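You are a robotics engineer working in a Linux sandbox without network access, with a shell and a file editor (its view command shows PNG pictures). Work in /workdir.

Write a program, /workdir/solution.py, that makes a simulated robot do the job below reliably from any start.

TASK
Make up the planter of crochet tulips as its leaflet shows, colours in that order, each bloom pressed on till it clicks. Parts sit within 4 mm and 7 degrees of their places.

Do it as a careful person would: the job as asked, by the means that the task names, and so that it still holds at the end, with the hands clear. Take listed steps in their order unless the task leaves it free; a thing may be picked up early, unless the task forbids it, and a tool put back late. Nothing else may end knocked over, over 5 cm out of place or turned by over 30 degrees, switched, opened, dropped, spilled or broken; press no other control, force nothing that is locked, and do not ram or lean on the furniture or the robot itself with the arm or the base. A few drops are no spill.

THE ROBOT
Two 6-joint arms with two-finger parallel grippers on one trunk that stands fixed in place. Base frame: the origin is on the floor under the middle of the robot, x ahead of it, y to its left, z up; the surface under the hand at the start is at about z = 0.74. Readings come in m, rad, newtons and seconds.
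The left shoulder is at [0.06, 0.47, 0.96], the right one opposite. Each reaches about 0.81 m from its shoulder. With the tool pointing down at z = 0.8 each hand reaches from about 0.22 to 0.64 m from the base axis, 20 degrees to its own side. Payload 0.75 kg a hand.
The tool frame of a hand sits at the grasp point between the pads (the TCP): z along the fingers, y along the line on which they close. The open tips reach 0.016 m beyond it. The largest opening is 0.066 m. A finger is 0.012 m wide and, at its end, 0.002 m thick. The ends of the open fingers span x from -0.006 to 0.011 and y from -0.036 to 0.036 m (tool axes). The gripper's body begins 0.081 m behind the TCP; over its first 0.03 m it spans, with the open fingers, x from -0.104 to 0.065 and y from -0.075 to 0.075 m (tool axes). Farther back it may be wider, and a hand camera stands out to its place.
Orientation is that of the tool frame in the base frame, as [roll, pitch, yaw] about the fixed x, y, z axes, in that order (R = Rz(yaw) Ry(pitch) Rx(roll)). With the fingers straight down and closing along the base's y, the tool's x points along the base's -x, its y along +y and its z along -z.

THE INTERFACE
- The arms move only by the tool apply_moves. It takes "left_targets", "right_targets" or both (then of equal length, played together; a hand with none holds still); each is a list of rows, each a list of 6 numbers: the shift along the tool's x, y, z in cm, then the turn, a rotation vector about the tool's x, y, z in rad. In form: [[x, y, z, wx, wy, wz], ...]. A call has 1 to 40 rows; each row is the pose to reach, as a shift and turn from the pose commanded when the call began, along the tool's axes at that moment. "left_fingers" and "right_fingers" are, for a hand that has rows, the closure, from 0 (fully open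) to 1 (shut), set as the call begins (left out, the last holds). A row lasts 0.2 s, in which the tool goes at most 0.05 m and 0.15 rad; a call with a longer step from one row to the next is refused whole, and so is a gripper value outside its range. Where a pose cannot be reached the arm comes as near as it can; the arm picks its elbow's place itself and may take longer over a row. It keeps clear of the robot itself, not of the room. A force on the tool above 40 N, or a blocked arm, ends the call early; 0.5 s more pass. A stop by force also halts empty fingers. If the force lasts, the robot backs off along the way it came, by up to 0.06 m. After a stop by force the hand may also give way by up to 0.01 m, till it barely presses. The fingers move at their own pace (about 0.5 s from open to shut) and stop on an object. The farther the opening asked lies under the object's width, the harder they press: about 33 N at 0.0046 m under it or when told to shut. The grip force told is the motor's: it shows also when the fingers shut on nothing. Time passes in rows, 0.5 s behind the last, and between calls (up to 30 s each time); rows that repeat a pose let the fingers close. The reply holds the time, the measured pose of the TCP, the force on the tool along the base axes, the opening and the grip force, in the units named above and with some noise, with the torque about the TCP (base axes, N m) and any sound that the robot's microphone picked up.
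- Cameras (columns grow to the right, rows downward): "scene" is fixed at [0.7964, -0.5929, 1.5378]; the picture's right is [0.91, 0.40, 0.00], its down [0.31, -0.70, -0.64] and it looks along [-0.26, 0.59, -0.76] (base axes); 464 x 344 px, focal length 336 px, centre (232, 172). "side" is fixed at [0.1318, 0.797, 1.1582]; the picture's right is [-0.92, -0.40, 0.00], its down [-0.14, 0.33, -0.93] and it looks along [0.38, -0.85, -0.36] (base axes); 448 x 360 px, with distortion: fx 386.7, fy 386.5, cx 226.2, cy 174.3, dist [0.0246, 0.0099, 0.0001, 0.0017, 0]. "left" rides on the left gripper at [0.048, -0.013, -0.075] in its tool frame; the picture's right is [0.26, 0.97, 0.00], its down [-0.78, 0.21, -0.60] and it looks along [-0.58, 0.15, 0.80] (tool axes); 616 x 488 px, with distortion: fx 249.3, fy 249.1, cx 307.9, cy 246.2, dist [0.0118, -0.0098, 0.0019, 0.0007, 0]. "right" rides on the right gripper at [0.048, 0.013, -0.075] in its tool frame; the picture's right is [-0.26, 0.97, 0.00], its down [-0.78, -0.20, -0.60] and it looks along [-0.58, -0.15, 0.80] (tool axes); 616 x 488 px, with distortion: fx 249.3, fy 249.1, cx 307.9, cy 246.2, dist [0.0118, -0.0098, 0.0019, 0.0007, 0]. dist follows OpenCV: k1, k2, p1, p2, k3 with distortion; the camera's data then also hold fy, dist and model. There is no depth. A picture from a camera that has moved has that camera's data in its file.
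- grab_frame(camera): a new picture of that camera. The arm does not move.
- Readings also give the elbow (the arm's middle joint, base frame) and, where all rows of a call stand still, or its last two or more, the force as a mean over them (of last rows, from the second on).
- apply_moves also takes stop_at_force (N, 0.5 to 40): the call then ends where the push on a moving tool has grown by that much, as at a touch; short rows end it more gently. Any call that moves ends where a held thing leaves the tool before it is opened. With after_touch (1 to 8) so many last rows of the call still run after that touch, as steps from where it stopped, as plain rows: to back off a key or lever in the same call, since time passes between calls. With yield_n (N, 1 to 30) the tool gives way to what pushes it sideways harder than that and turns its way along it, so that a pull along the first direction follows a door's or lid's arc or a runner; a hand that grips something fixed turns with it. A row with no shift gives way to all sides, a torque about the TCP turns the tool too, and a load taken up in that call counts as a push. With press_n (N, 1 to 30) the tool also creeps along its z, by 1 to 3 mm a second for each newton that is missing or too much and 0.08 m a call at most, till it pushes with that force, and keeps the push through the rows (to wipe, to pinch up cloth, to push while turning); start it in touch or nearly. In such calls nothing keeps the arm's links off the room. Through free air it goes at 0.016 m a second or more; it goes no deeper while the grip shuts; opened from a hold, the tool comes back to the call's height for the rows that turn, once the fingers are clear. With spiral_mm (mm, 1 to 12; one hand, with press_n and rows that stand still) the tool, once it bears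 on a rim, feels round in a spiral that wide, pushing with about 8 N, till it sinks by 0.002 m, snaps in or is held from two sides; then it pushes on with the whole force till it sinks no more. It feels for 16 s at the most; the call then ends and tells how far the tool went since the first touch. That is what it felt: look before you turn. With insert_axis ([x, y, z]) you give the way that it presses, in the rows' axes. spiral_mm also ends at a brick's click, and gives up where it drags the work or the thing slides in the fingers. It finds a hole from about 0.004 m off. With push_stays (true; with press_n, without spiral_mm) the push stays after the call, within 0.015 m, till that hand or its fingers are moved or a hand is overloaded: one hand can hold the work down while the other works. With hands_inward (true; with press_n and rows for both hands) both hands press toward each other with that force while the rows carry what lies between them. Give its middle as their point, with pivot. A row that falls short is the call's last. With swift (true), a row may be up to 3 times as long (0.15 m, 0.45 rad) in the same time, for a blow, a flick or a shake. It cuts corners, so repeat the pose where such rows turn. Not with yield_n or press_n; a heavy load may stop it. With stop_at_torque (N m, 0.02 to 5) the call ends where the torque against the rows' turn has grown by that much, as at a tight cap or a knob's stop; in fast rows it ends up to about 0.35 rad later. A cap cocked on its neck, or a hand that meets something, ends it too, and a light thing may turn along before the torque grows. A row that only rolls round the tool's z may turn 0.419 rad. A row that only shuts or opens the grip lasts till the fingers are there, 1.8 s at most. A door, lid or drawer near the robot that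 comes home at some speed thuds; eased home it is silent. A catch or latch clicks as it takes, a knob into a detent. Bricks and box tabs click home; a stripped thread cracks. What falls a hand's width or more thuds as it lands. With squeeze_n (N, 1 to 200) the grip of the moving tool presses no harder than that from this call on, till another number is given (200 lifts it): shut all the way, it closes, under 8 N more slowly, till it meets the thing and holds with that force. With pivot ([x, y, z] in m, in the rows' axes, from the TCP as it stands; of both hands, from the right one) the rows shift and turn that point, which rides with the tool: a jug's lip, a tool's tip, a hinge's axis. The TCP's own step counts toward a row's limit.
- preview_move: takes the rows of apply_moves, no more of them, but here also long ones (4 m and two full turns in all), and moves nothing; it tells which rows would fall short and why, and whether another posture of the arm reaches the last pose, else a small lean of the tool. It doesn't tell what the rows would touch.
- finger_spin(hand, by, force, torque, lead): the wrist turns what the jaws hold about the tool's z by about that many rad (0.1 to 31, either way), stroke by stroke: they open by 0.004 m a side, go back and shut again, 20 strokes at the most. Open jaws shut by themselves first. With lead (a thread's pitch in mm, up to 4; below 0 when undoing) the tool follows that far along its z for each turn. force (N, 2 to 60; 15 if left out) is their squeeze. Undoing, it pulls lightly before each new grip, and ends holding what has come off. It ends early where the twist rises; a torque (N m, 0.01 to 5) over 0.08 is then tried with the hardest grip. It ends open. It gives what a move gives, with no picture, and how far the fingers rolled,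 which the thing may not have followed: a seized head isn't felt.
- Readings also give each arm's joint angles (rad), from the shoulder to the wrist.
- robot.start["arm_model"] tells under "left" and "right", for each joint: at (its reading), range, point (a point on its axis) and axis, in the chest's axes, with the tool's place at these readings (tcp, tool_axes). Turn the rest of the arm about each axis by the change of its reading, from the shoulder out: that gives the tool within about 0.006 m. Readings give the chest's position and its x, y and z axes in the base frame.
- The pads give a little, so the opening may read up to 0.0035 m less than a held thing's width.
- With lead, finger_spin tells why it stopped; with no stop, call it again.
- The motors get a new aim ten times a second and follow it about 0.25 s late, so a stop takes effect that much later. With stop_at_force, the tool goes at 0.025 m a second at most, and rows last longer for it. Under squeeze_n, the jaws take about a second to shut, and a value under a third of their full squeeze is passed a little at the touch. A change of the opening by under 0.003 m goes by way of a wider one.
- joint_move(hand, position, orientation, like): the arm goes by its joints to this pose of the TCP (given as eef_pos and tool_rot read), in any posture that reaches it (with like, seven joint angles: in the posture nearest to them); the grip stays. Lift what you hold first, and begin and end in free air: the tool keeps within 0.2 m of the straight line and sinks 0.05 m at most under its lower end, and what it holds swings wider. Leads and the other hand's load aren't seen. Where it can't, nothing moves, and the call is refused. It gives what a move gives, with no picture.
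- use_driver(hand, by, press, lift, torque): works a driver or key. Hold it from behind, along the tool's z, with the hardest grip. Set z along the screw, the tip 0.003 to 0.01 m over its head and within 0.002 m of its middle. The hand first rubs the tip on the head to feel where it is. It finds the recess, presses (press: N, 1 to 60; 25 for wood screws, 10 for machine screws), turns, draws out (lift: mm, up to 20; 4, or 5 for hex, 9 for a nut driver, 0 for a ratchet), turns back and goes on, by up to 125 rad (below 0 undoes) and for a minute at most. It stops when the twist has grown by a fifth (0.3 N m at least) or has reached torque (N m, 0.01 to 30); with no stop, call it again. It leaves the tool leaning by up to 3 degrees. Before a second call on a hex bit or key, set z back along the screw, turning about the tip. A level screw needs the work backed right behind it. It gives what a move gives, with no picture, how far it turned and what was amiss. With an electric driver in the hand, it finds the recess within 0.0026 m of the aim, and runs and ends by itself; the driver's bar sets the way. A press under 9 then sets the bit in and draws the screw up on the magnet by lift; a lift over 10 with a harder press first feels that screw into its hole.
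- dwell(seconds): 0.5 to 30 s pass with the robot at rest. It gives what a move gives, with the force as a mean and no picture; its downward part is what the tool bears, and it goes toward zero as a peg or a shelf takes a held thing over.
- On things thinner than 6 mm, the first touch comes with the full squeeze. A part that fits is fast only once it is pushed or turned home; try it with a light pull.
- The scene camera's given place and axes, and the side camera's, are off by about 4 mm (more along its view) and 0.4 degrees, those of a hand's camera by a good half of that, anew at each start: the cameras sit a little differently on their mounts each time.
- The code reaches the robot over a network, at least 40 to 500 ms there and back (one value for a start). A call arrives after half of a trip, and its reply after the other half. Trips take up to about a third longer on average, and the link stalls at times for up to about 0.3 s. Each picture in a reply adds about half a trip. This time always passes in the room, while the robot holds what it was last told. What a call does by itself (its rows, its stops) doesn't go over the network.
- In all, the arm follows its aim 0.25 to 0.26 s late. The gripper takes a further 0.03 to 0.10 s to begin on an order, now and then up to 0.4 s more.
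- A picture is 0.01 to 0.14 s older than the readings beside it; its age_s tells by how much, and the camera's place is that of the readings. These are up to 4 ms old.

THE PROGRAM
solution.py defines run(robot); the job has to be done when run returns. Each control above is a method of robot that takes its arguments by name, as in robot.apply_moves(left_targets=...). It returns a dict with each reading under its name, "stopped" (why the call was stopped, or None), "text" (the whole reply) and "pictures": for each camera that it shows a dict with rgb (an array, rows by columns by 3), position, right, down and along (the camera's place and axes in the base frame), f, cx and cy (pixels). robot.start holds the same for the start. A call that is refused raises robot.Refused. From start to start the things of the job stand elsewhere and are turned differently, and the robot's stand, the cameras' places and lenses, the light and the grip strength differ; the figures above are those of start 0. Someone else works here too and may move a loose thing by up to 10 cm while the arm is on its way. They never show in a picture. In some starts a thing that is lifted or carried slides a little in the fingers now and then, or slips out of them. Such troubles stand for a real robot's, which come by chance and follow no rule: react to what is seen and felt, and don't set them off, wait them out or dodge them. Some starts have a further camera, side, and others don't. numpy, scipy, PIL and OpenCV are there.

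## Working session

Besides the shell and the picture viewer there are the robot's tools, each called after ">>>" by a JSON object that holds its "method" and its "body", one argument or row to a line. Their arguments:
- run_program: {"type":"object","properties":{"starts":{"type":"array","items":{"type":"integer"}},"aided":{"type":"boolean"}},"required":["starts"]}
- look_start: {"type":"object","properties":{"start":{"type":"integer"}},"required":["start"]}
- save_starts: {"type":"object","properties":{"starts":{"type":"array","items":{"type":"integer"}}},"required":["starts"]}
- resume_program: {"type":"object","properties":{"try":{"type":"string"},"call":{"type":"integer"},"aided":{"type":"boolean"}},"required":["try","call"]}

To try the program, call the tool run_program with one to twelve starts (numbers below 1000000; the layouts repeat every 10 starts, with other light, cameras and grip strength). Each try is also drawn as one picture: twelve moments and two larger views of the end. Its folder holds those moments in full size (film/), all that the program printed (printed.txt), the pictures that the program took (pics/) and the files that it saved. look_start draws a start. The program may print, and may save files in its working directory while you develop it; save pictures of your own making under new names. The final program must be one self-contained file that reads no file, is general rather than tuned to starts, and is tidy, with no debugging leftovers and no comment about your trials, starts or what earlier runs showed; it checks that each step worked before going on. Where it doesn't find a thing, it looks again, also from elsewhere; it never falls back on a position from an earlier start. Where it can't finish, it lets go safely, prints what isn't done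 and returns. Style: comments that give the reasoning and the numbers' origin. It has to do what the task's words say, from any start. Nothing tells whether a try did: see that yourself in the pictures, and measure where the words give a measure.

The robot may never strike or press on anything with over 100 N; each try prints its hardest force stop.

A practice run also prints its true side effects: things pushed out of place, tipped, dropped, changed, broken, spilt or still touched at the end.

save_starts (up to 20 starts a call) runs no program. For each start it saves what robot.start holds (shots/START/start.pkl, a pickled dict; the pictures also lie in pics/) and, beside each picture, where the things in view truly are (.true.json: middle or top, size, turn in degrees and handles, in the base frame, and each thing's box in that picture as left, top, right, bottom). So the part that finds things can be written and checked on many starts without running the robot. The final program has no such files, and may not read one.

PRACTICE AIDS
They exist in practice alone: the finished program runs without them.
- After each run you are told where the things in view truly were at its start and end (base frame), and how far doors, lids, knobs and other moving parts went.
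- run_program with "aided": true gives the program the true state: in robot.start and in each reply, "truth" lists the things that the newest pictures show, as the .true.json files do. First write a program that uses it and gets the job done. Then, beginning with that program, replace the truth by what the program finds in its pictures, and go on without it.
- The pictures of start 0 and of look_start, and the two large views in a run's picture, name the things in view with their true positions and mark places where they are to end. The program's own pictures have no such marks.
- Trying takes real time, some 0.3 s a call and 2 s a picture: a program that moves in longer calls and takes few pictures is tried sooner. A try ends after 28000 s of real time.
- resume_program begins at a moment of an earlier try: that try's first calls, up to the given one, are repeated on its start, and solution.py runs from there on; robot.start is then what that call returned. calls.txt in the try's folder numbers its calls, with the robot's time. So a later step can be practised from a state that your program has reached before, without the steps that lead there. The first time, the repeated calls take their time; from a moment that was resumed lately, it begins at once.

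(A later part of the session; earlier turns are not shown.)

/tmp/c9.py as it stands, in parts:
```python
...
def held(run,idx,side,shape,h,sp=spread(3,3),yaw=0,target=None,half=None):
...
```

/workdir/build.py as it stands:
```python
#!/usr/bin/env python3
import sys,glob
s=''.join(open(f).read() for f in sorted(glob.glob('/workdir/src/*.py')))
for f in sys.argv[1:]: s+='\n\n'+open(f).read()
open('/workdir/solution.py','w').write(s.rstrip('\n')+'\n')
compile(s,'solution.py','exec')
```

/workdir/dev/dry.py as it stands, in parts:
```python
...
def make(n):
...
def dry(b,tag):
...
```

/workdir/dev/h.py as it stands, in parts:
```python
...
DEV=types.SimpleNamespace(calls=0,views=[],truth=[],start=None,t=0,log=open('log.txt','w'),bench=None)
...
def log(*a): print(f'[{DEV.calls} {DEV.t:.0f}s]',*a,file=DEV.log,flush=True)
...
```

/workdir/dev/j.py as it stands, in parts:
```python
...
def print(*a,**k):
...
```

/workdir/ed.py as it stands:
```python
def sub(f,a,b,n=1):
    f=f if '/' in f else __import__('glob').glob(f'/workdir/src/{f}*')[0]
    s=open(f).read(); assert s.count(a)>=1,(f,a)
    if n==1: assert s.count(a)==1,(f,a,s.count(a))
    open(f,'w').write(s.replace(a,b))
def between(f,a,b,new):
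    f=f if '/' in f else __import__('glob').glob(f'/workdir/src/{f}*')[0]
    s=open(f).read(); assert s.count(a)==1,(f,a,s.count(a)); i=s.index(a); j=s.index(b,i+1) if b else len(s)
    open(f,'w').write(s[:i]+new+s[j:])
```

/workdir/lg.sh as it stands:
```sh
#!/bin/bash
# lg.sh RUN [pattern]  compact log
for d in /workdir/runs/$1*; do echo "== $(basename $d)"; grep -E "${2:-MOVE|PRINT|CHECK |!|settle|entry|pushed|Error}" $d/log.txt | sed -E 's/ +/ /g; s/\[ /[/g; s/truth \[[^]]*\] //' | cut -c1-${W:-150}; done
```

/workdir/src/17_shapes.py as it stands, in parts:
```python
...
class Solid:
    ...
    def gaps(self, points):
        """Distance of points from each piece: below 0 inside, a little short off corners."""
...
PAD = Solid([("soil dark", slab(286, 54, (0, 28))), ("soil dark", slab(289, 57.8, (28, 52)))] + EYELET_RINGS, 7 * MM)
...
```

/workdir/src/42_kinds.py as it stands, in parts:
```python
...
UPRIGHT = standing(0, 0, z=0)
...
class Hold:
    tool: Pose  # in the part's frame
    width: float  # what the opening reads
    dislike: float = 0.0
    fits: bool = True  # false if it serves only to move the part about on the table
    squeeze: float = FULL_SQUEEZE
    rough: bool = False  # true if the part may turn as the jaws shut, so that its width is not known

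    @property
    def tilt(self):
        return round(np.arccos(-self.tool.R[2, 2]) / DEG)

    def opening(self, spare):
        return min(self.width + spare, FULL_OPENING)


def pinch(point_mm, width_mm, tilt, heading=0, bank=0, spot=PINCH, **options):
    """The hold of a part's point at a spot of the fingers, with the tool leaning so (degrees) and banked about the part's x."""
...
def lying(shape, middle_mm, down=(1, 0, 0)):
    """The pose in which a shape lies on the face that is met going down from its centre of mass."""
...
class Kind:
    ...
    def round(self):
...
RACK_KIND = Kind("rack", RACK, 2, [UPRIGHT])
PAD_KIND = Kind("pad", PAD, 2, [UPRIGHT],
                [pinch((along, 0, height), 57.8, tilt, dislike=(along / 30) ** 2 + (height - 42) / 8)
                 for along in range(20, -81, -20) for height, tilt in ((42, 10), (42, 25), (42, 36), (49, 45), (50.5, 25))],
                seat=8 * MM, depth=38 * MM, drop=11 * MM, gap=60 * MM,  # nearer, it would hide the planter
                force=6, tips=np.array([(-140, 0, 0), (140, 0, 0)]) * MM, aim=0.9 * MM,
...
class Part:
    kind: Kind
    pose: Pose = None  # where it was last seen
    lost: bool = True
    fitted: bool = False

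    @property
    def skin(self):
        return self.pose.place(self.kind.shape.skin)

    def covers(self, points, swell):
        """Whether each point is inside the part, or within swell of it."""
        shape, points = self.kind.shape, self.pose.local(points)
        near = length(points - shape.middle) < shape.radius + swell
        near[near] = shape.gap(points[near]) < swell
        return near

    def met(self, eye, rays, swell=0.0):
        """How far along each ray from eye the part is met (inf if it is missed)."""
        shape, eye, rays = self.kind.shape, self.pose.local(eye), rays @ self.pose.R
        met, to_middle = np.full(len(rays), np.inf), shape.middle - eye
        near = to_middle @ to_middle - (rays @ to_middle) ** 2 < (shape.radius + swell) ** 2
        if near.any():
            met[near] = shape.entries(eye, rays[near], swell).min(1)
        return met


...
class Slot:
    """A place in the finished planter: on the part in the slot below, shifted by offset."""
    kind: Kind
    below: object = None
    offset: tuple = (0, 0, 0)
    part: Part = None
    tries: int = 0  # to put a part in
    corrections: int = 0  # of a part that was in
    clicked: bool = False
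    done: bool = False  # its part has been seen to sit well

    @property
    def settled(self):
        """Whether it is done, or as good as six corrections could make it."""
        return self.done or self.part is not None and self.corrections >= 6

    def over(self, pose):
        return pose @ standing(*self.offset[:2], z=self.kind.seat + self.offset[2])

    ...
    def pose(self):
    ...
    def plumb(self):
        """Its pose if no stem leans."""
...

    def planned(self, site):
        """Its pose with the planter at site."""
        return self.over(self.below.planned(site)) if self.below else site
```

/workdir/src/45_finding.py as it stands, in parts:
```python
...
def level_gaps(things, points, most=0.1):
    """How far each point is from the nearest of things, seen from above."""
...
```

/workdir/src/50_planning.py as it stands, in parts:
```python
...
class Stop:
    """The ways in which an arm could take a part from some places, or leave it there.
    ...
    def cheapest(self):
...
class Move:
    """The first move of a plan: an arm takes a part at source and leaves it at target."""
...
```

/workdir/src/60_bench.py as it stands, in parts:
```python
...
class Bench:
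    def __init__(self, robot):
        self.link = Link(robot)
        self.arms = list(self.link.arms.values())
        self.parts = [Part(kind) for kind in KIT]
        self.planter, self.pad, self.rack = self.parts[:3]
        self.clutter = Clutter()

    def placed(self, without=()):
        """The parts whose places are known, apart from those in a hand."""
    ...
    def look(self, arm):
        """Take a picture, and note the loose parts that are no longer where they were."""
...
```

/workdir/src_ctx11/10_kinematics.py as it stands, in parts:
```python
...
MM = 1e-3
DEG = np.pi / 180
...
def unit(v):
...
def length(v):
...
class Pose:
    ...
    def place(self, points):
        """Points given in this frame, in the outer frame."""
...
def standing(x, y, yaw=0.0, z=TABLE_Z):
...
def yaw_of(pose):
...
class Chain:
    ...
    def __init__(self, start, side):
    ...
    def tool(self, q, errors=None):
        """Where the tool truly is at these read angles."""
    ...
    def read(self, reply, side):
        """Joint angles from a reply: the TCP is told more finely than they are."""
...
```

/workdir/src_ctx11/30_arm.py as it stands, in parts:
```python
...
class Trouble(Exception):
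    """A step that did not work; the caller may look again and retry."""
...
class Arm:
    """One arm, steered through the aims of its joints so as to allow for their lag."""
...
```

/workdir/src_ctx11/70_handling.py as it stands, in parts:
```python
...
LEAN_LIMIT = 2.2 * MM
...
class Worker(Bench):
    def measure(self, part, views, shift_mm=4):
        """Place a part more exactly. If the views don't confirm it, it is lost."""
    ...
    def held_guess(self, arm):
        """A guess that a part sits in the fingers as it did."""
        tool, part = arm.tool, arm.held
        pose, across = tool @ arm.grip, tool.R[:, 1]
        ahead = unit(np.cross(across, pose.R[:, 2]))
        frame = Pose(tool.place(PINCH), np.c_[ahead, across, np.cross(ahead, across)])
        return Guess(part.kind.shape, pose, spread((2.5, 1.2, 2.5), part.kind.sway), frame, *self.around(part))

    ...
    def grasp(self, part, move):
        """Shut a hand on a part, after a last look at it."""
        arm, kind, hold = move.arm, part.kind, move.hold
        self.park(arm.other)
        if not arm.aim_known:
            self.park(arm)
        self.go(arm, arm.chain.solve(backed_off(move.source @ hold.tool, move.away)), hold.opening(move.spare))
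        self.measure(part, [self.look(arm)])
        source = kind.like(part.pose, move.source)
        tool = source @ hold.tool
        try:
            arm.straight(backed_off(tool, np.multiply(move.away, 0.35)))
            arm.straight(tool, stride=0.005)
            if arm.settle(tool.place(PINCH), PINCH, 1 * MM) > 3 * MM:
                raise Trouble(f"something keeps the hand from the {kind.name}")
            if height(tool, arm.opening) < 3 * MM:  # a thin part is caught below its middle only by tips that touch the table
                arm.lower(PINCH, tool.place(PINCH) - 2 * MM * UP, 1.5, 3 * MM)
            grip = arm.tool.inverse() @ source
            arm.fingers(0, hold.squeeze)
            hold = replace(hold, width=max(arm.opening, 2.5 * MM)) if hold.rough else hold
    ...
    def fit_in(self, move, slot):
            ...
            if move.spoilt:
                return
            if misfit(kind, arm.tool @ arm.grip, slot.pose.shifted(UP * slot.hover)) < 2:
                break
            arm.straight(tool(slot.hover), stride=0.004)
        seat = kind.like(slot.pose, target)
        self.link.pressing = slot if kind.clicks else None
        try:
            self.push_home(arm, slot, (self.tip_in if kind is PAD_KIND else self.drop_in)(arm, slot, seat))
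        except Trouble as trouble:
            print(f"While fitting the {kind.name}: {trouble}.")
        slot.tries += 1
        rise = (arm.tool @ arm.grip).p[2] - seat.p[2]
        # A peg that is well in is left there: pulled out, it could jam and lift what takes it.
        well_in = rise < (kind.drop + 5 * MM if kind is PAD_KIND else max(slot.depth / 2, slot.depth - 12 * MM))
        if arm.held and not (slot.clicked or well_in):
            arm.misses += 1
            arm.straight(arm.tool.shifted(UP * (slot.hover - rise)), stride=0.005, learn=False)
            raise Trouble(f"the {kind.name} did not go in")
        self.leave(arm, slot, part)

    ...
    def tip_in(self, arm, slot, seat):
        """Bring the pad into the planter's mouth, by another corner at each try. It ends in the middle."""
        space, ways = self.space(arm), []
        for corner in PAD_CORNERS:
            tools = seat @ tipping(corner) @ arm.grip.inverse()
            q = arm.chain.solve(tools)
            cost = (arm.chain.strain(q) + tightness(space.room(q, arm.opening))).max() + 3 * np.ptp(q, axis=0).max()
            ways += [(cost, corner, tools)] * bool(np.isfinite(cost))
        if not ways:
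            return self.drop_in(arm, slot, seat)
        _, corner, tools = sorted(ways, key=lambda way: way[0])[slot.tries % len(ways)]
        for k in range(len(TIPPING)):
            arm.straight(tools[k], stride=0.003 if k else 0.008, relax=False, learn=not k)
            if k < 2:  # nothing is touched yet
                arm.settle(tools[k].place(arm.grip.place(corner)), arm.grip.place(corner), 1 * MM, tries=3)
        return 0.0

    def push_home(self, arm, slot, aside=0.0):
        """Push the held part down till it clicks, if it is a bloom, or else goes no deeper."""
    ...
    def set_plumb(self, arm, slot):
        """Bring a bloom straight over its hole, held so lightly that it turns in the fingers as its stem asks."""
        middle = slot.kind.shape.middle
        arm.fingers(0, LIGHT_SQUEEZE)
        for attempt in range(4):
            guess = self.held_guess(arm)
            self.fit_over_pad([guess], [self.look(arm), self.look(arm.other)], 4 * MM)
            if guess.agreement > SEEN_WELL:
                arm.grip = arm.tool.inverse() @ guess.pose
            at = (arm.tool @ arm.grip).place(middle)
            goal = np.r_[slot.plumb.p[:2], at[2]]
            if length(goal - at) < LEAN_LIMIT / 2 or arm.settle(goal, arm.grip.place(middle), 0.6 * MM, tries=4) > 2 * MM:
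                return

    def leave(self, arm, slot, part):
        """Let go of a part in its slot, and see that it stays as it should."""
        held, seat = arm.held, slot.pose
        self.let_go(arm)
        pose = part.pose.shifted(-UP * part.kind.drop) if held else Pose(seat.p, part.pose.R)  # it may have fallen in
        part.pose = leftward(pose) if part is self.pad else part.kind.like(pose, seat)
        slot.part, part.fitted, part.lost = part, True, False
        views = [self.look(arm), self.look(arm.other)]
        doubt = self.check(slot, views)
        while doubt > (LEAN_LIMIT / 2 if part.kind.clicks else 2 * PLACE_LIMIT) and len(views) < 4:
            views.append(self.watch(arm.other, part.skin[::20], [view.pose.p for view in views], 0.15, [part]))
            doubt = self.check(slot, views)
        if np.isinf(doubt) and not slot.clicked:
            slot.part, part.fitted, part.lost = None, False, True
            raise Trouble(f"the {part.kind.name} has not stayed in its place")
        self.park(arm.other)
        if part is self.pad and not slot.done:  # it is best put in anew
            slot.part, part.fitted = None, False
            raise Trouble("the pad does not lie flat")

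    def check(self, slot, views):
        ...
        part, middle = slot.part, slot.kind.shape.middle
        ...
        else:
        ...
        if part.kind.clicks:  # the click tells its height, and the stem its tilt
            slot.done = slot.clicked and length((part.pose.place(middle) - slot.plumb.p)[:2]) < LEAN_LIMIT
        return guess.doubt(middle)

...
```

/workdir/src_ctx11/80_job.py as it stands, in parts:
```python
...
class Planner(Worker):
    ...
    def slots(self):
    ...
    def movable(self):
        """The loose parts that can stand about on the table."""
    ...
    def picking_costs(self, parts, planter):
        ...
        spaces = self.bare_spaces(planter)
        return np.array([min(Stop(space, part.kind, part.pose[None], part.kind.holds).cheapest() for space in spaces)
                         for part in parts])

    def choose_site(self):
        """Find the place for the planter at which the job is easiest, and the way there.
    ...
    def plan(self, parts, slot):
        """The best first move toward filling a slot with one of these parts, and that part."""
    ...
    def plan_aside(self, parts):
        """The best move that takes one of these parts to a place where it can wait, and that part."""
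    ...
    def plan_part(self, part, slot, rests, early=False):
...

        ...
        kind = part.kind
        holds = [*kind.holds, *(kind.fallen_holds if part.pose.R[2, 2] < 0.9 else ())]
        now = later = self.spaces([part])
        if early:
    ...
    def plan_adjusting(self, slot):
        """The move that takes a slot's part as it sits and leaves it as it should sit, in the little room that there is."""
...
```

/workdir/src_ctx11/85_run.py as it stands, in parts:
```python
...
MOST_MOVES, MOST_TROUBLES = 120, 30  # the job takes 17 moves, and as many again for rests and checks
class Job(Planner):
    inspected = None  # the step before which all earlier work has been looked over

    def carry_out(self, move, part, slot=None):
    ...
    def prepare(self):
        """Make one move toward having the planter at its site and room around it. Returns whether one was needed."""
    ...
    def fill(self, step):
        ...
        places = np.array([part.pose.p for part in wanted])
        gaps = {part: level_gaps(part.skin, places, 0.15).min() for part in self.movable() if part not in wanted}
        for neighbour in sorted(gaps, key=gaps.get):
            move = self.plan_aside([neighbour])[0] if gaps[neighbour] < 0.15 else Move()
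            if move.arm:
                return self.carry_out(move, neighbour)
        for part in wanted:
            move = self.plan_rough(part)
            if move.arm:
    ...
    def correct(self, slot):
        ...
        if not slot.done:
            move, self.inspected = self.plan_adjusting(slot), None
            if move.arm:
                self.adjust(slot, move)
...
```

```bash
cd /workdir && W=160 ./lg.sh 051_start126 'MOVE|PRINT|entry|pushed|lower|settle|plumb|!' | grep -n "purple" | head -3;  W=160 ./lg.sh 051_start126 'MOVE|PRINT|entry|pushed|lower|settle|plumb|!|fit' | awk '/MOVE purple/{f=1} f' | head -40
```

```text
2:[66 118s] PRINT The leaflet shows, from the left: red, yellow, purple, white, pink
87:[852 1559s] MOVE purple bloom right 1.0 from [30.7 -5.7] slot 13 [57.1 -1. ] h36 t35 at [0. 0. 24.]
88:[869 1602s] PRINT While fitting the purple bloom: something holds the right hand back.
[852 1559s] MOVE purple bloom right 1.0 from [30.7 -5.7] slot 13 [57.1 -1. ] h36 t35 at [0. 0. 24.]
[855 1570s] fit [209] purple a0.84 s142 d[-0.9 -0.2 -0. ] r[0.1 -0. -2.2] q0.9
[864 1591s] fit [211, 212] purple a0.71 s137 d[0.6 0.2 -0.5] r[-0.1 0. 0. ] q0.5 STEM a0.88 s106 d[0.2 0. 0.1] r[0.1 0.3 0. ] q1.3 PAD a0.87 s202 d[-1. -0.3 -0.
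[869 1602s] PRINT While fitting the purple bloom: something holds the right hand back.
[870 1604s] PRINT Trouble: the purple bloom did not go in.
[872 1615s] MOVE purple bloom right 1.2 from [57. -1.] slot 13 [57.2 -1.1] h37 t35 at [0.1 -0.4 23.5]
[876 1626s] fit [213, 214] purple a0.75 s163 d[0. -0.1 -0.2] r[-0.2 0.1 0.1] q0.5 STEM a0.85 s92 d[0.5 0.2 0. ] r[0.1 0.5 0. ] q1.5 PAD a0.80 s86 d[-0.8 -0.5 0.
[881 1638s] PRINT While fitting the purple bloom: something holds the right hand back.
[882 1639s] PRINT Trouble: the purple bloom did not go in.
[884 1650s] MOVE purple bloom right 1.2 from [57.2 -0.9] slot 13 [57.1 -1.1] h37 t35 at [-0. -0.4 23.7]
[888 1661s] fit [215, 216] purple a0.79 s166 d[-0.3 -0.2 -0. ] r[-0.1 -0.1 0. ] q0.5 STEM a0.88 s99 d[0.6 0.4 0.1] r[0.4 0.1 0. ] q1.5 PAD a0.77 s75 d[-0.6 -0.5
[897 1680s] entry [0.2 -1.8 11.2]
[902 1686s] ! apply_moves ['heard: snap']
[903 1687s] lower 11.2/2 9.2/3 6.7/3 1.2/2 0.9/3 -0.4/7
[906 1688s] fit [217, 218] purple a0.71 s133 d[-0.1 -0.1 -0. ] r[-0.2 0.2 0. ] q0.6 PAD a0.86 s92 d[-1.1 -0.2 0.3] r[-0. -0. -0.2] q0.9
[912 1694s] fit [219, 220] purple a0.78 s167 d[-0. 0. 0.] r[-0.2 0.2 0.1] q0.5 PAD a0.87 s100 d[-1. 0.6 0.6] r[0. -0. -0.3] q0.9
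[918 1699s] fit [221, 222] purple a0.79 s170 d[0. 0. -0.1] r[-0.1 0.1 0.1] q0.5 PAD a0.66 s32 d[0.2 0. 0.2] r[0. -0. -0.5] q1.0
[918 1699s] plumb [2.6 -0.8 0.8] -> [0.2 -0.5 1.2]
[918 1699s] pushed [-0.3 0.2 0.2] F None
[922 1704s] fit [223, 224] purple a0.85 s265 d[-0.6 1.1 0.1] r[-1.1 -1. 0. ] q0.4 PAD a0.28 s18 d[0.4 0.2 0.3] r[0. -0. 0.1] q1.0
[923 1709s] MOVE white bloom right 0.0 from [60.5 -41.9] slot 14 [52.6 -3.9] h36 t35 at [0. 0. 24.]
[926 1716s] fit [225] white a0.70 s119 d[0.3 0.7 0. ] r[0. -0. 1.3] q0.9
[934 1728s] PRINT The white bloom has left its place.
[934 1728s] fit*21 [226] white a0.00 s0 d[0. 0. 0.] r[0. 0. 0.] q4.0
[934 1728s] PRINT Trouble: the white bloom is not where it was.
[998 1844s] MOVE found white bloom [55.6 -38.8 75.8] up [-1. 0.2 0.1] d[28.4 363.5 148. ] yaw-99.0 tilt1 z[0.887, 0.927]
[998 1844s] MOVE white bloom right 0.1 from [55.6 -38.8] slot 14 [52.6 -3.9] h66 t45 at [0. 0. 24.]
[1001 1882s] fit [257] white a0.76 s112 d[-0.4 0.3 0. ] r[0.2 -1.2 0.9] q0.5
[1010 1902s] fit [259, 260] white a0.62 s109 d[0.9 1.1 -0.3] r[0. 0.1 0.1] q0.5 STEM a0.84 s61 d[-0.2 -0.3 0.1] r[-0.8 1.9 -0. ] q1.9 PAD a0.77 s229 d[0.8 -0.1 
[1012 1905s] entry [1.1 -0.2 9.4]
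[1016 1910s] ! apply_moves ['heard: snap']
[1017 1911s] lower 9.4/2 5.9/4 3.0/3 1.2/3 0.3/4
[1020 1912s] fit*21 [261, 262] white a0.53 s99 d[0.3 0.6 -0.3] r[0.1 -0. 0. ] q0.6 PAD a0.76 s223 d[1.3 0.7 -0. ] r[0. -0. 0.] q0.7
[1024 1918s] settle miss [-0.6 -0.6 -1.2] F [8.9, 4.4, -1.2]
[1026 1918s] fit*21 [263, 264] white a0.53 s96 d[0.2 0.2 0.2] r[-0. -0. 0.1] q0.6 PAD a0.77 s234 d[-0. 0.8 -0.1] r[0. -0. -0.1] q0.7
[1026 1918s] plumb [4.3 2.1 0.8] -> [0.9 -0. 3.3]
[1026 1918s] pushed [-3. -1.7 2.8] F None
[1030 1924s] fit*21 [265, 266] white a0.57 s172 d[0.5 -0.2 -2.5] r[0.1 0.4 -0.1] q0.5 PAD a0.81 s250 d[0.8 -1. -0.7] r[0. -0. -0.2] q0.7
[1031 1930s] MOVE pink bloom right 0.0 from [35.5 -11.7] slot 15 [51. -8.9] h51 t35 at [0. 0. 24.]
[1034 1937s] fit [267] pink a0.85 s144 d[0.6 1.1 0.1] r[0.1 -0. -0.7] q0.9
```

```bash
cd /workdir && sed -n '1,75p' dev/h.py | cut -c1-220; sed -n '863,872p' runs/051_start126/calls.txt | cut -c1-250
```

```text
# ---- dev harness ----
import pickle,time,types,glob,os
np.set_printoptions(precision=1,suppress=True,linewidth=170)
DEV=types.SimpleNamespace(calls=0,views=[],truth=[],start=None,t=0,log=open('log.txt','w'),bench=None)
_call=Link.call
def _logged(self,name,**k):
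    DEV.calls+=1
    r=_call(self,name,**k)
    if r.get('truth'): DEV.truth=r['truth']
    DEV.t=r.get('time_s',DEV.t); DEV.last=r
    odd=[l for l in r['text'].splitlines() if l.startswith('heard')]+([r['stopped']] if r['stopped'] else [])
    if odd: log('  !',name,odd)
    return r
Link.call=_logged
def log(*a): print(f'[{DEV.calls} {DEV.t:.0f}s]',*a,file=DEV.log,flush=True)
_look=Arm.look
def _looked(self):
    v=_look(self); v.n=len(DEV.views); v.fits=[]
    DEV.views.append(dict(side=v.arm.side,q=v.q,opening=v.opening,oq=v.other[1:],lens=v.lens,distortion=v.distortion,focal=v.focal,pose=P2(v.pose),call=DEV.calls,truth=DEV.truth,fits=v.fits)); return v
Arm.look=_looked
def P2(p): return None if p is None else (np.array(p.p),np.array(p.R))
def dump_views():
    pickle.dump(dict(start=DEV.start,state=state(DEV.bench),views=DEV.views),open('views.pkl','wb'))
SHAPES=dict(PLANTER=PLANTER,PAD=PAD,EYELETS=EYELETS,RACK=RACK,STEM=STEM,LEAVES=LEAVES,TOADSTOOL=TOADSTOOL,**BLOOMS)
def shname(s): return next((k for k,x in SHAPES.items() if x is s),'?')
_fit=fit_widely; _fit1=fit
def fit(*a):
    DEV.nfit=getattr(DEV,'nfit',0)+1; _fit1(*a)
def fit_widely(guesses,views,reach=8*MM):
    before=[g.pose for g in guesses]; DEV.nfit=0; _fit(guesses,views,reach)
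    if len(views)<=8 and not getattr(DEV,'quiet',0):
        rec=[(shname(g.shape),P2(g.pose),P2(b),g.spread,P2(g.frame),[(r.kind.name,P2(r.pose),r in g.rivals) for r in g.screens]) for g,b in zip(guesses,before)]
        for v in views: v.fits.append(rec)
        log('  fit'+('*%d'%DEV.nfit)*(DEV.nfit>1),[v.n for v in views],*[f"{shname(g.shape)} a{g.agreement:.2f} s{g.shown/MM:.0f} d{(g.pose.p-b.p)/MM} r{rotvec_of(g.pose.R@b.R.T)/DEG} q{g.doubt(np.zeros(3))/MM:.1f}" for 
_find=Slices.find
def _quiet_find(self,*a):
    DEV.quiet=1; r=_find(self,*a); DEV.quiet=0; log('  find',a[0].name,len(self.views),[(round(g.agreement,2),(g.pose.p/MM).round().tolist(),round(g.pose.R[2,2],2)) for g in r]); return r
Slices.find=_quiet_find
def state(b):
    return dict(calls=DEV.calls,arms=[dict({k:getattr(a,k,None) for k in('trim','aim','aim_known','grey','finger_pixels')},errors=a.chain.errors,anchor=P2(a.chain.anchor),grip=P2(a.grip),held=b.parts.index(a.held) if a.h
        parts=[(P2(p.pose),p.fitted,p.lost) for p in b.parts],seen=b.clutter.seen_through.astype(np.uint8),extra=b.dev_state() if hasattr(b,'dev_state') else None)
def checkpoint(b,tag=''):
    pickle.dump(dict(start=DEV.start,state=state(b)),open(f'ck{DEV.calls}.pkl','wb')); log('CHECKPOINT',DEV.calls,tag)
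def restore(b,s):
    for a,d in zip(b.arms,s['arms']):
        for k in('trim','aim','aim_known','grey','finger_pixels'): setattr(a,k,d[k])
        a.chain.errors=d['errors']; a.chain.anchor=Pose(*d['anchor']); a.grip=d['grip'] and Pose(*d['grip']); a.held=None if d['held'] is None else b.parts[d['held']]
    for p,(pose,f,*l) in zip(b.parts,s['parts']): p.pose=pose and Pose(*pose); p.fitted=f; p.lost=l[0] if l else False
    b.clutter.seen_through=s['seen'].astype(int)[-len(b.clutter.cells):]
def begin(robot,cls,ck=None):
    if ck:
        d=pickle.load(open(glob.glob('/workdir/runs/'+ck)[0],'rb')); DEV.start=d['start']; b=cls(types.SimpleNamespace(start=d['start'])); b.link.robot=robot; restore(b,d['state']); DEV.calls=d['state']['calls']
        if d['state']['extra'] is not None: b.dev_restore(d['state']['extra'])
        b.link.call('dwell',seconds=0.5)
    else:
        DEV.start={k:v for k,v in robot.start.items() if k!='truth'}; b=cls(robot)
    DEV.bench=b; return b
def tr(*names):
    for t in DEV.truth:
        if any(n in t['name'] for n in names): log('   truth',t['name'],t['centre'],'yaw',t['yaw'],'tilt',t['tilt'],t['foot_top_z'])
def tn(part):
    p=part.pose.place(part.kind.shape.corners).mean(0); key={'planter':'planter','pad':'pad'}.get(part.kind.name,part.kind.name.split()[-1])
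    T=[t for t in DEV.truth if key in t['name']]
    if T: t=min(T,key=lambda t:length(np.array(t['centre'])-p)); log('   truth',t['name'],t['centre'],'yaw',t['yaw'],'tilt',t['tilt'],t['foot_top_z'])
863 1591.0 s grab_frame
864 1591.1 s grab_frame
865 1593.3 s apply_moves
866 1595.9 s apply_moves
867 1597.9 s apply_moves
868 1600.1 s apply_moves
869 1602.3 s apply_moves
870 1604.4 s apply_moves
871 1609.3 s apply_moves
872 1615.1 s apply_moves
```

```bash
cd /workdir && export OMP_NUM_THREADS=1 OPENBLAS_NUM_THREADS=1 && ./sv.py 051_start126 3 440 211 212 213 215 217 218
```

```text
(no output)
```

View /workdir/v/m.png

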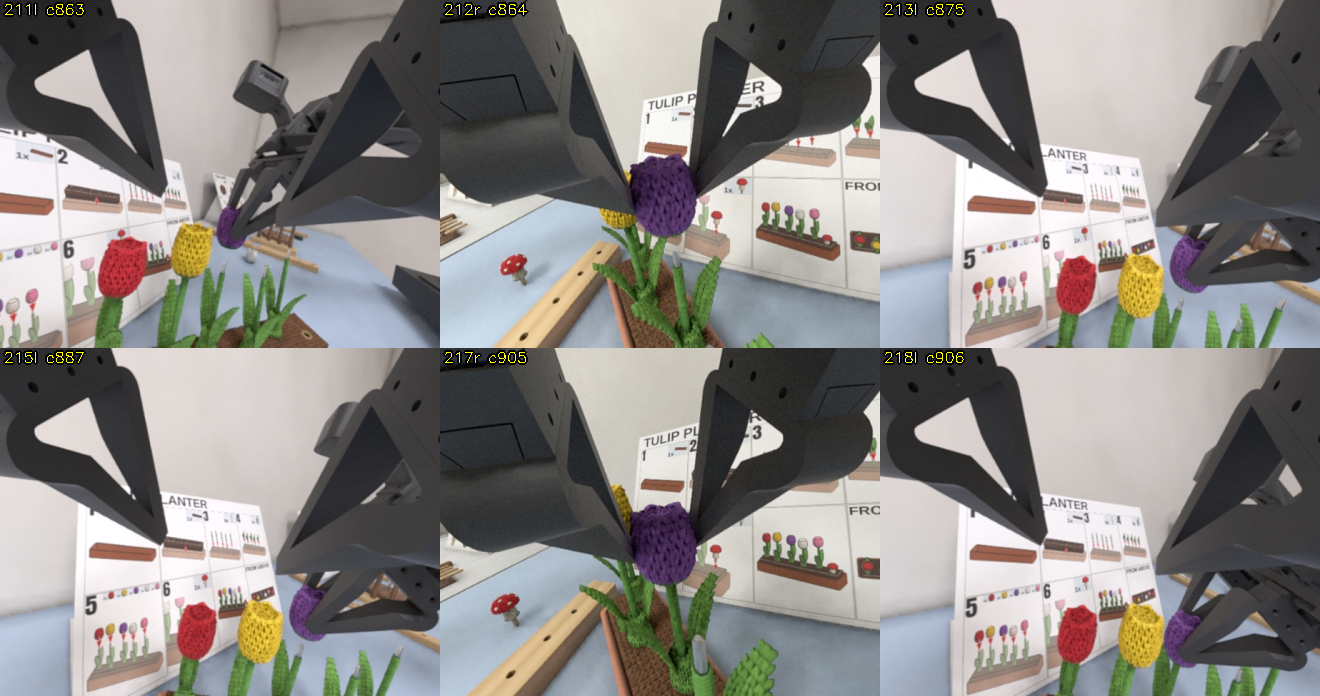

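```bash
cd /workdir && W=170 ./lg.sh 051_start125 'MOVE|PRINT|settle|!.*(stop|block)' | grep -B2 -A2 PRINT | head -60; W=200 ./lg.sh 051_start122 'MOVE|PRINT|settle|fit' | grep -B4 -A4 "keeps the"; W=170 ./lg.sh 051_start128 'MOVE|PRINT|CHECK ' | grep -B5 -A3 "no free"; for s in 119 122 124 125 126 127 128 130; do echo $s $(grep -c "MOVE adjust" runs/051_start$s/log.txt) $(grep "MOVE adjust" runs/051_start$s/log.txt | awk '{print $5}'); done
```

```text
== 051_start125
[66 119s] PRINT The leaflet shows, from the left: red, yellow, purple, white, pink
[66 119s] MOVE pad right 3.8 from [34.1 -0.2] rest [64.2 -37.3] h-12 t25 at [0. 0. 42.]
[77 171s] ! apply_moves ['stopped in row 12 (right hand): the held thing left the tool; the commanded pose is now the measured one']
[77 171s] PRINT Trouble: the pad slipped out of the fingers.
[143 288s] MOVE found pad [43.1 -17.6 76.5] up [0.2 0. 1. ] d[-2.8 -0.9 0.6] yaw-3.0 tilt10 z[0.74, 0.841]
[143 288s] MOVE pad right 3.2 from [43.1 -17.6] rest [52.7 -36.1] h153 t10 at [0. 0. 42.]
[145 322s] PRINT The pink bloom has left its place.
[222 464s] MOVE found pink bloom [38.7 -37.1 75.6] up [-1. 0.2 0. ] d[51.5 -53.3 2.6] yaw167.0 tilt0 z[0.74, 0.78]
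[222 464s] MOVE drag right [52. -2. 74.]
[238 517s] MOVE pad right 1.2 from [52.8 -36.1] slot 0 [52.7 -2.7] h72 t45 at [0. 0. 49.]
[278 593s] MOVE stem left 0.7 from [47.9 17.5] slot 5 [50.9 -10.2] h-47 t45 at [0. 0. 54.]
[307 657s] PRINT While fitting the stem: something holds the left hand back.
[308 659s] PRINT Trouble: the stem did not go in.
[310 670s] MOVE stem left 2.0 from [50.9 -10.1] slot 5 [51. -10.2] h-46 t44 at [3.7 -0.6 52.3]
[341 719s] MOVE stem left 0.5 from [52.1 17.6] slot 4 [51. -5.] h-32 t45 at [0. 0. 70.]
--
[552 1066s] settle miss [-0.3 -1.6 -0.3] F [-1.5, 1.2, -4.1]
[585 1121s] MOVE leaf pair left 5.6 from [34.7 36.3] rest [33.3 13.4] h32 t49 at [2.5 17.5 46. ]
[603 1168s] PRINT The toadstool has left its place.
[667 1284s] MOVE found toadstool [42.2 11.1 74.2] up [-0.9 0.2 0.4] d[-2.7 -0.1 -0.1] yaw74.0 tilt70 z[0.719, 0.784]
[667 1284s] MOVE leaf pair left 5.4 from [33.4 13. ] rest [38.5 -2.6] h-89 t49 at [2.5 17.5 46. ]
[685 1348s] MOVE leaf pair right 1.9 from [38.6 -2.6] slot 10 [51.1 -10.2] h-17 t52 at [0. 0. 17.]
[721 1411s] MOVE leaf pair left 4.6 from [67.8 34.6] slot 7 [54.3 4.6] h-6 t45 at [0. 0. 17.]
[735 1438s] PRINT Trouble: the hand missed the leaf pair.
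[736 1443s] MOVE leaf pair left 5.4 from [67.7 34.5] rest [57.5 36.5] h64 t58 at [2.5 17.5 46. ]
[746 1469s] settle miss [-1.9 1.2 -3.1] F [1.7, 0.5, 0.9]
[749 1473s] PRINT Trouble: something keeps the hand from the leaf pair.
[750 1478s] MOVE leaf pair left 5.3 from [67.7 34.4] rest [65.3 34. ] h-49 t49 at [2.5 17.5 46. ]
[759 1501s] settle miss [-1.8 -1.7 -1.5] F [-2.0, 1.0, 3.5]
[773 1524s] MOVE leaf pair left 2.0 from [65.5 34.1] slot 7 [54.3 4.6] h-18 t52 at [0. 0. 17.]
[784 1548s] settle miss [1.8 -0.1 1.1] F [-0.2, -0.8, -4.6]
[803 1582s] PRINT Trouble: the leaf pair did not go in.
[805 1592s] MOVE leaf pair left 1.3 from [54.4 4.3] slot 7 [54.2 4.6] h-18 t56 at [0.6 -1.5 16.4]
[836 1639s] MOVE leaf pair left 6.4 from [73.6 21.9] rest [64.5 31.7] h20 t49 at [-2.5 17.5 46. ]
--
[1203 2313s] MOVE toadstool left 5.3 from [42.2 11.1] rest [41.9 8.9] h28 t35 at [0. 0. 45.5]
[1225 2360s] MOVE toadstool right 0.3 from [42. 8.9] slot 16 [48.1 -14.5] h116 t45 at [0. 0. 45.5]
[1287 2496s] PRINT END done=17/17
[66 139s] MOVE red bloom left 4.6 from [59.5 6.9] rest [37.4 36.7] h52 t25 at [0. 0. 24.]
[69 176s] fit [30] red a0.87 s139 d[-0.7 0.4 -0.1] r[-0. -0. -0.5] q0.7
[76 189s] settle miss [1.2 -0.6 4.2] F [9.8, -7.9, -1.1]
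[79 193s] fit [31] red a0.84 s142 d[0.5 -0.5 -0.1] r[0. -0.1 0.4] q0.8
[79 193s] PRINT Trouble: something keeps the hand from the red bloom.
[80 199s] MOVE red bloom left 4.6 from [59.5 6.9] rest [38.6 36.8] h50 t25 at [0. 0. 24.]
[82 211s] fit [32] red a0.87 s145 d[0.6 0.3 -0.1] r[0. -0.1 -0.5] q0.8
[89 224s] settle miss [-0.1 0.1 -2.2] F [-7.7, 4.5, 0.6]
[101 250s] fit [35] red a0.85 s143 d[1.8 -1.8 -0.2] r[0.1 0. -0.3] q0.9
[934 1937s] CHECK 14 white bloom 0.3 False [1.4 -1.7 1.4] [0.5 0.5 -0. ] d[30.4 41. -0.9] yaw-5.0 tilt0 z[0.887, 0.927]
[934 1937s] CHECK 15 pink bloom 0.2 True [1.8 0.8 1.4] [-1.1 1. 0. ] d[35.7 90.6 -12.8] yaw-5.0 tilt0 z[0.887, 0.927]
[939 1961s] CHECK 14 white bloom 0.4 False [2. -3.6 0.7] [0.9 0.7 -0. ] d[30. 40.6 -0.9] yaw-5.0 tilt0 z[0.887, 0.927]
[939 1961s] MOVE adjust 14 white bloom left 0.3 h-131 t25
[961 1999s] CHECK 14 white bloom 0.4 True [-0.8 1.3 2.7] [-1. -0.4 0. ] d[32.5 37.3 -3. ] yaw-5.0 tilt0 z[0.887, 0.927]
[961 1999s] PRINT Trouble: there is no free way for the right arm.
[977 2056s] CHECK 6 leaf pair 0.2 True [-0.1 -1. 0.9] [0. -0.1 -0.5] d[-1.9 -0.3 -0.6] yaw65.0 tilt0 z[0.8, 0.872]
[977 2056s] CHECK 7 leaf pair 0.2 True [0.2 -0.1 0.5] [0.3 0. 2.4] d[-1.9 -0.3 -0.3] yaw-112.0 tilt0 z[0.8, 0.872]
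[977 2056s] CHECK 8 leaf pair 0.2 True [-0.3 -0.7 0.7] [0.3 -0.2 4.2] d[-1.8 -0.5 -0.5] yaw-111.0 tilt0 z[0.8, 0.872]
119 1 7
122 3 14 14 14
124 0
125 2 15 15
126 3 12 12 11
127 2 12 12
128 3 12 14 15
130 3 12 15 15
```

```bash
cd /workdir && export OMP_NUM_THREADS=1 OPENBLAS_NUM_THREADS=1 && python3 - <<'E'
from ed import *
# pad that lies on its side or its back
between('42','PAD_KIND = Kind("pad"','                seat=8 * MM','''# A pad that has fallen on its side or its back is turned over by standing it on its end.
PAD_KIND = Kind("pad", PAD, 2, [UPRIGHT] + [lying(PAD, 26, down) for down in np.eye(3)],
                [pinch((along, 0, height), 57.8, tilt, dislike=(along / 30) ** 2 + (height - 42) / 8)
                 for along in range(20, -81, -20) for height, tilt in ((42, 10), (42, 25), (42, 36), (49, 45), (50.5, 25))],
                [pinch((along, y, z), width, tilt, bank=bank, dislike=(along / 30) ** 2, fits=False)
                 for along in (0, -20, -40) for tilt in (25, 36)
                 for y, z, width, bank in ((0, 10, 54, 180), (-19, 26, 52, 90), (19, 26, 52, -90))],
''')
sub('42','''    fitted: bool = False

''','''    fitted: bool = False
    misses: int = 0  # how often a hand has failed to take it or to put it in

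    @property
    def holds(self):
        return [*self.kind.holds, *(self.kind.fallen_holds if self.pose.R[2, 2] < 0.9 else ())]

''')
sub('42','''    clicked: bool = False
''','''    clicked: bool = False
    bias: np.ndarray = field(default_factory=lambda: np.zeros(2))  # a bloom is let go so far from plumb
''')
sub('42','''    def planned(self, site):''','''    @property
    def lean(self):
        """How far its part's middle is from plumb."""
        return (self.part.pose.place(self.kind.shape.middle) - self.plumb.p)[:2]

    def planned(self, site):''')
sub('70','''slot.clicked and length((part.pose.place(middle) - slot.plumb.p)[:2]) < LEAN_LIMIT''','''slot.clicked and length(slot.lean) < LEAN_LIMIT''')
sub('70','''            goal = np.r_[slot.plumb.p[:2], at[2]]''','''            goal = np.r_[slot.plumb.p[:2] + slot.bias, at[2]]''')
sub('70','''        ahead = unit(np.cross(across, pose.R[:, 2]))
''','''        ahead = unit(np.cross(across, pose.R[:, 2] if abs(across @ pose.R[:, 2]) < 0.9 else tool.R[:, 2]))
''')
sub('70','''            self.measure(part, [self.look(arm)])
            raise
''','''            self.measure(part, [self.look(arm)])
            part.misses += 1
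            part.lost |= part.misses % 3 == 0 and not part.fitted  # it may lie otherwise than it seems to
            raise
''')
sub('70','''            self.push_home(arm, slot, (self.tip_in if kind is PAD_KIND else self.drop_in)(arm, slot, seat))
        except Trouble as trouble:
            print(f"While fitting the {kind.name}: {trouble}.")
        slot.tries += 1
''','''            aside = (self.tip_in if kind is PAD_KIND else self.drop_in)(arm, slot, seat)
            slot.tries += 1
            self.push_home(arm, slot, aside)
        except Trouble as trouble:
            print(f"While fitting the {kind.name}: {trouble}.")
''')
sub('70','''rise < (kind.drop + 5 * MM if kind is PAD_KIND else max(slot.depth / 2, slot.depth - 12 * MM))''','''rise < max(slot.depth / 2, slot.depth - (17 if kind is PAD_KIND else 12) * MM)''')
sub('70','''            arm.misses += 1
            arm.straight''','''            arm.misses, part.misses = arm.misses + 1, part.misses + 1
            arm.straight''')
sub('70','''[slot.tries % len(ways)]''','''[arm.held.misses % len(ways)]''')
sub('70','''            slot.part, part.fitted = None, False
            raise Trouble("the pad does not''','''            slot.part, part.fitted, part.misses = None, False, part.misses + 1
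            raise Trouble("the pad does not''')
sub('80','''Stop(space, part.kind, part.pose[None], part.kind.holds).cheapest()''','''Stop(space, part.kind, part.pose[None], part.holds).cheapest()''')
sub('80','''        holds = [*kind.holds, *(kind.fallen_holds if part.pose.R[2, 2] < 0.9 else ())]
''','''        # What has failed is not just tried again: after misses, chance has a say in the choice of the hold.
        holds = [replace(hold, dislike=hold.dislike + self.random.uniform(0, min(part.misses, 3))) for hold in part.holds]
''')
sub('85','''            move, self.inspected = self.plan_adjusting(slot), None
''','''            if slot.clicked:  # where a tulip sinks to tells on which side of its foot it was let go
                slot.bias = 0.7 * slot.bias - 0.8 * MM * unit(slot.lean)
            move, self.inspected = self.plan_adjusting(slot), None
''')
sub('85','''        gaps = {part: level_gaps(part.skin, places, 0.15).min() for part in self.movable() if part not in wanted}
        for neighbour in sorted(gaps, key=gaps.get):
            move = self.plan_aside([neighbour])[0] if gaps[neighbour] < 0.15 else Move()
''','''        gaps = {part: level_gaps(part.skin, places, 0.15).min() for part in self.movable() if part not in wanted}
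        for neighbour in sorted(gaps, key=gaps.get):
            if gaps[neighbour] >= 0.15 or (neighbour, wanted[0]) in self.made_room:
                continue
            self.made_room.add((neighbour, wanted[0]))
            move = self.plan_aside([neighbour])[0]
''')
sub('85','''    inspected = None  # the step before which all earlier work has been looked over
''','''    def __init__(self, robot):
        super().__init__(robot)
        self.inspected = None  # the step before which all earlier work has been looked over
        self.made_room = set()  # pairs of a part and the one for which it has been moved aside
''')
sub('42','as good as six corrections','as good as eight corrections'); sub('42','self.corrections >= 6','self.corrections >= 8')
E
cat dev/lyingtest.py; grep -n "range\|RANGE" src/10_kinematics.py | head
```

```text
exec(open('/workdir/dev/dry.py').read().split("if __name__")[0])
n=int(sys.argv[1]); b=make(n); b.choose_site(); rng=np.random.default_rng(1)
def until(kind):
    while True:
        step=next(s for s in b.steps if not all(x.done for x in s))
        if step[0].kind is kind and sum(x.done for x in step)>=min(2,len(step)-1): return step
        b.advance()
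for kind in (STEM_KIND,LEAVES_KIND,BLOOM_KINDS['red'],TOADSTOOL_KIND):
    step=until(kind); slot=next(s for s in step if not s.part); part=b.loose(slot.kind)[0]; old=part.pose
    others=np.vstack([p.skin for p in b.placed([part])]+[b.clutter.skin])
    for rest in slot.kind.rests[1:]:
        out=[]; t0=time.time()
        while len(out)<14:
            part.pose=standing(*rng.uniform((.25,-.3,0),(.68,.4,6.3)))@rest
            gap=level_gaps(others,part.skin).min()
            if gap<4*MM: continue
            m,_=b.plan([part],slot); out.append('%.0f%s'%(m.cost,'' if m.last else '>') if m.arm else 'NONE(%d,%d g%d)'%(*(part.pose.p[:2]*100),gap/MM))
        print(n,slot.kind.name,round(rest.R[2,2],1),*out,'%.0fs'%(time.time()-t0),flush=True)
    part.pose=old
167:        self.limits = np.sort(np.array(model["range"])[JOINTS] * self.sign[:, None], axis=1)
```

```bash
cd /workdir && export OMP_NUM_THREADS=1 OPENBLAS_NUM_THREADS=1 && cat dev/dry.py | cut -c1-260 | head -50; cat > dev/padtest.py <<'E'
exec(open('/workdir/dev/dry.py').read().split("if __name__")[0])
n=int(sys.argv[1]); b=make(n); b.choose_site(); rng=np.random.default_rng(1)
while b.prepare(): pass
part=b.pad; slot=b.slots[0]
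others=np.vstack([p.skin for p in b.placed([part])]+[b.clutter.skin]); print()
for rest in PAD_KIND.rests[1:]:
    out=[]; t0=time.time()
    while len(out)<8:
        part.pose=standing(*rng.uniform((.3,-.3,0),(.6,.4,6.3)))@rest
        gap=level_gaps(others,part.skin).min()
        if gap<4*MM: continue
        m,_=b.plan([part],slot); out.append('%.1f%s'%(m.cost,'' if m.last else '>z%.1f'%m.target.R[2,2]) if m.arm else 'NONE(%d,%d,%d g%d)'%(*(part.pose.p[:2]*100),yaw_of(part.pose)/DEG,gap/MM))
    print(n,rest.R[2],*out,'%.0fs'%(time.time()-t0),flush=True)
E
(python3 dev/padtest.py 5 2>&1 | tail -3 &  python3 dev/padtest.py 9 2>&1 | tail -3; wait)
```

```text
# kinematic dry run of the whole job on stored worlds:  dry.py N [N...]   (V=1 verbose)
exec(open('/workdir/lib.py').read())
VB=int(os.environ.get('V',0))
def setq(self,pose): self.q=self.chain.solve(pose)
def _follow(self,path,*a,**k): self.q=np.array(path[-1])
Arm.follow=_follow
Arm.settle=lambda self,*a,**k:0
Arm.come_down_to=lambda self,pose,*a:setq(self,pose)
Arm.slide=lambda self,shift,*a:setq(self,self.tool.shifted(shift))
def _lower(self,point,bottom,*a): setq(self,self.tool.shifted(bottom-self.tool.place(point))); self.link.pressing and setattr(self.link.pressing,'clicked',True)
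Arm.lower=_lower
def _fingers(self,o,*a,**k): self.opening=min(o,FULL_OPENING) if o>0 else self.link.width
Arm.fingers=_fingers
Arm.regain_aim=lambda self:setattr(self,'aim_known',True)
def fit(gs,views,reach=0):
    for g in gs: g.agreement=1; g.shown=1; g.covariance=np.eye(6)*1e-10
fit_widely=fit
class Dry(Job):
    def look(self,arm): return types.SimpleNamespace(pose=arm.chain.camera(arm.q))
    def grasp(self,part,move): self.link.width=move.hold.width; super().grasp(part,move)
    def watch(self,arm,points,eyes,*a,**k):
        v=super().watch(arm,points,eyes,*a,**k); m=points.mean(0); d=v.pose.p-m
        if eyes: e=eyes[0]-m; self.out.append('(%d,%d)'%(length(d)*100,abs(wrap(np.arctan2(d[1],d[0])-np.arctan2(e[1],e[0])))/DEG))
        return v
    def carry_out(self,m,part,slot=None):
        if m.arm:
            t=m.target@m.hold.tool
            self.out.append('%s%s:%s%.1f'%(part.kind.name[:2],'' if m.last else '>[%d,%d]'%tuple(m.target.p[:2]*100),m.arm.side[0].upper(),m.cost)+('h%dt%d'%(np.arctan2(t.R[1,2],t.R[0,2])/DEG,np.arccos(-t.R[2,2])/DEG) if VB else ''))
        super().carry_out(m,part,slot)
    def drop_in(self,arm,slot,seat):
        if slot.kind is PAD_KIND: self.out.append('NOTIP')
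        return super().drop_in(arm,slot,seat)
    def drag(self,m,path):
        self.out.append('DRAG:%s%.1f@%d[%d,%d,%d]'%(m.arm.side[0].upper(),m.cost,m.hold.tool.place(PINCH)[0]*1e3,*(path.p[-1,:2]*100),yaw_of(path[-1])/DEG)); super().drag(m,path)
def make(n):
    link,parts,C=world(n); b=Dry(link.robot); b.link=link; b.arms=list(link.arms.values()); b.clutter=C; b.out=[]
    for a in b.arms: a.aim_known=True
    for p in parts:
        q=next(x for x in b.parts if x.kind is p.kind and x.lost); q.pose=p.pose; q.lost=False
    C.forget(b.placed()); b.lay_out(list(BLOOMS)); return b
def dry(b,tag):
    t0=time.time(); b.choose_site(); b.out.append('site %s %.0fs'%('stay' if not b.path else '[%d,%d,%d]'%(*(b.path.p[-1,:2]*100),yaw_of(b.path[-1])/DEG),time.time()-t0))
    try:
        for k in range(60):
            if not b.advance(): b.out.append('DONE'); break
    except Trouble as t: b.out.append('!!! '+str(t))
    print(tag,' '.join(b.out),'%.0fs'%(time.time()-t0),flush=True)
if __name__=='__main__':
    for n in map(int,sys.argv[1:]): dry(make(n),n)
5 [-1.    0.    0.05] 4.2>z0.1 4.0>z0.1 3.7>z0.1 3.8>z0.1 4.0 1.2 1.7 1.2 8s
5 [-0.   -1.    0.07] 4.1>z0.1 4.6>z0.1 4.6>z0.1 4.3>z0.1 4.0>z0.1 4.5>z0.1 4.4>z0.1 4.3>z0.1 21s
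5 [ 0.  0. -1.] 4.7>z0.1 4.1>z0.1 4.3>z0.1 4.0>z0.1 4.4>z0.1 4.0>z0.1 3.9>z0.1 4.3>z0.1 24s
9 [-1.    0.    0.05] 1.3 1.2 1.2 1.2 1.2 4.3>z0.1 1.2 1.3 4s
9 [-0.   -1.    0.07] 4.2>z0.1 4.5>z0.1 4.8>z0.1 6.5>z0.1 4.0>z0.1 4.1>z0.1 NONE(59,-11,-53 g21) 4.8>z0.1 19s
9 [ 0.  0. -1.] 4.9>z0.1 4.1>z0.1 4.1>z0.1 NONE(57,13,-126 g10) 4.0>z0.1 4.0>z0.1 3.9>z0.1 5.8>z0.1 20s
```

```bash
cd /workdir && cat >> dev/j.py <<'E'
_cdt=Arm.come_down_to
def _c(self,pose,point,tol):
    T=[]; f=self.follow
    def g(*a,**k):
        f(*a,**k); T.append('%s F%s'%((pose.place(point)-self.tool.place(point))/MM,np.round(DEV.last.get(self.side+'_contact_force'))))
    self.follow=g
    try: _cdt(self,pose,point,tol)
    except Trouble: log('  comedown',*T); raise
    finally: del self.follow
Arm.come_down_to=_c
E
cat > dev/d1.py <<'E'
DROPS={}; MOST_TROUBLES=4; MOST_MOVES=10
STOP=lambda j:j.pad.fitted
E
./build.py dev/h.py dev/j.py dev/drop.py dev/d1.py; grep CHECKPOINT runs/051_start115/log.txt | head -8
```

```text
[66 141s] CHECKPOINT 66 
[66 141s] CHECKPOINT 66 
[85 209s] CHECKPOINT 85 
[102 247s] CHECKPOINT 102 
[183 424s] CHECKPOINT 183 
[250 596s] CHECKPOINT 250 
[312 755s] CHECKPOINT 312 
[319 799s] CHECKPOINT 319 
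```

>>> {"method": "resume_program", "body": {
  "try": "051_start115",
  "call": 312,
  "aided": true
}}

```text
start 115: the program ran to its end; ended at 1059 s after 122 calls; force stops 0; side effects: none; picture: runs/052_start115/film.png
truly, at the start (base frame, m): clay planter middle [0.59, -0.024, 0.763], turned 88.0 degrees; soil pad middle [0.339, -0.002, 0.766], turned 9.0 degrees; tulip stem middle [0.478, 0.177, 0.814], turned -90.0 degrees; leaf pair middle [0.345, 0.363, 0.776], turned -59.0 degrees; tulip stem middle [0.517, 0.176, 0.814], turned -90.0 degrees; leaf pair middle [0.304, 0.205, 0.776], turned -84.0 degrees; tulip stem middle [0.563, 0.174, 0.814], turned -90.0 degrees; leaf pair middle [0.734, 0.217, 0.776], turned 3.0 degrees; tulip stem middle [0.601, 0.176, 0.814], turned -90.0 degrees; leaf pair middle [0.547, 0.349, 0.776], turned 93.0 degrees; tulip stem middle [0.645, 0.173, 0.814], turned -90.0 degrees; leaf pair middle [0.676, 0.344, 0.776], turned 12.0 degrees; crochet toadstool middle [0.438, 0.11, 0.769], turned 42.0 degrees; tulip bloom middle [0.301, -0.261, 0.76], turned 16.0 degrees; tulip bloom middle [0.329, -0.117, 0.76], turned 115.0 degrees; tulip bloom middle [0.441, -0.404, 0.76], turned 166.0 degrees
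truly, at the end (base frame, m): clay planter middle [0.524, -0.028, 0.763], turned 73.0 degrees; soil pad middle [0.636, -0.222, 0.766], turned 72.0 degrees; tulip stem middle [0.478, 0.177, 0.814], turned -90.0 degrees; leaf pair middle [0.345, 0.363, 0.776], turned -59.0 degrees; tulip stem middle [0.517, 0.176, 0.814], turned -90.0 degrees; leaf pair middle [0.304, 0.205, 0.776], turned -84.0 degrees; tulip stem middle [0.563, 0.174, 0.814], turned -90.0 degrees; leaf pair middle [0.734, 0.217, 0.776], turned 3.0 degrees; tulip stem middle [0.601, 0.176, 0.814], turned -90.0 degrees; leaf pair middle [0.547, 0.349, 0.776], turned 93.0 degrees; tulip stem middle [0.645, 0.173, 0.814], turned -90.0 degrees; leaf pair middle [0.676, 0.344, 0.776], turned 12.0 degrees; crochet toadstool middle [0.438, 0.11, 0.769], turned 42.0 degrees; tulip bloom middle [0.301, -0.261, 0.76], turned 16.0 degrees; tulip bloom middle [0.329, -0.117, 0.76], turned 115.0 degrees; tulip bloom middle [0.441, -0.404, 0.76], turned 166.0 degrees
Trouble: the hand missed the pad.
Trouble: the hand missed the pad.
Trouble: the hand missed the pad.
Trouble: the hand missed the pad.
Trouble: the hand missed the pad.
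Giving up: too much went wrong
```

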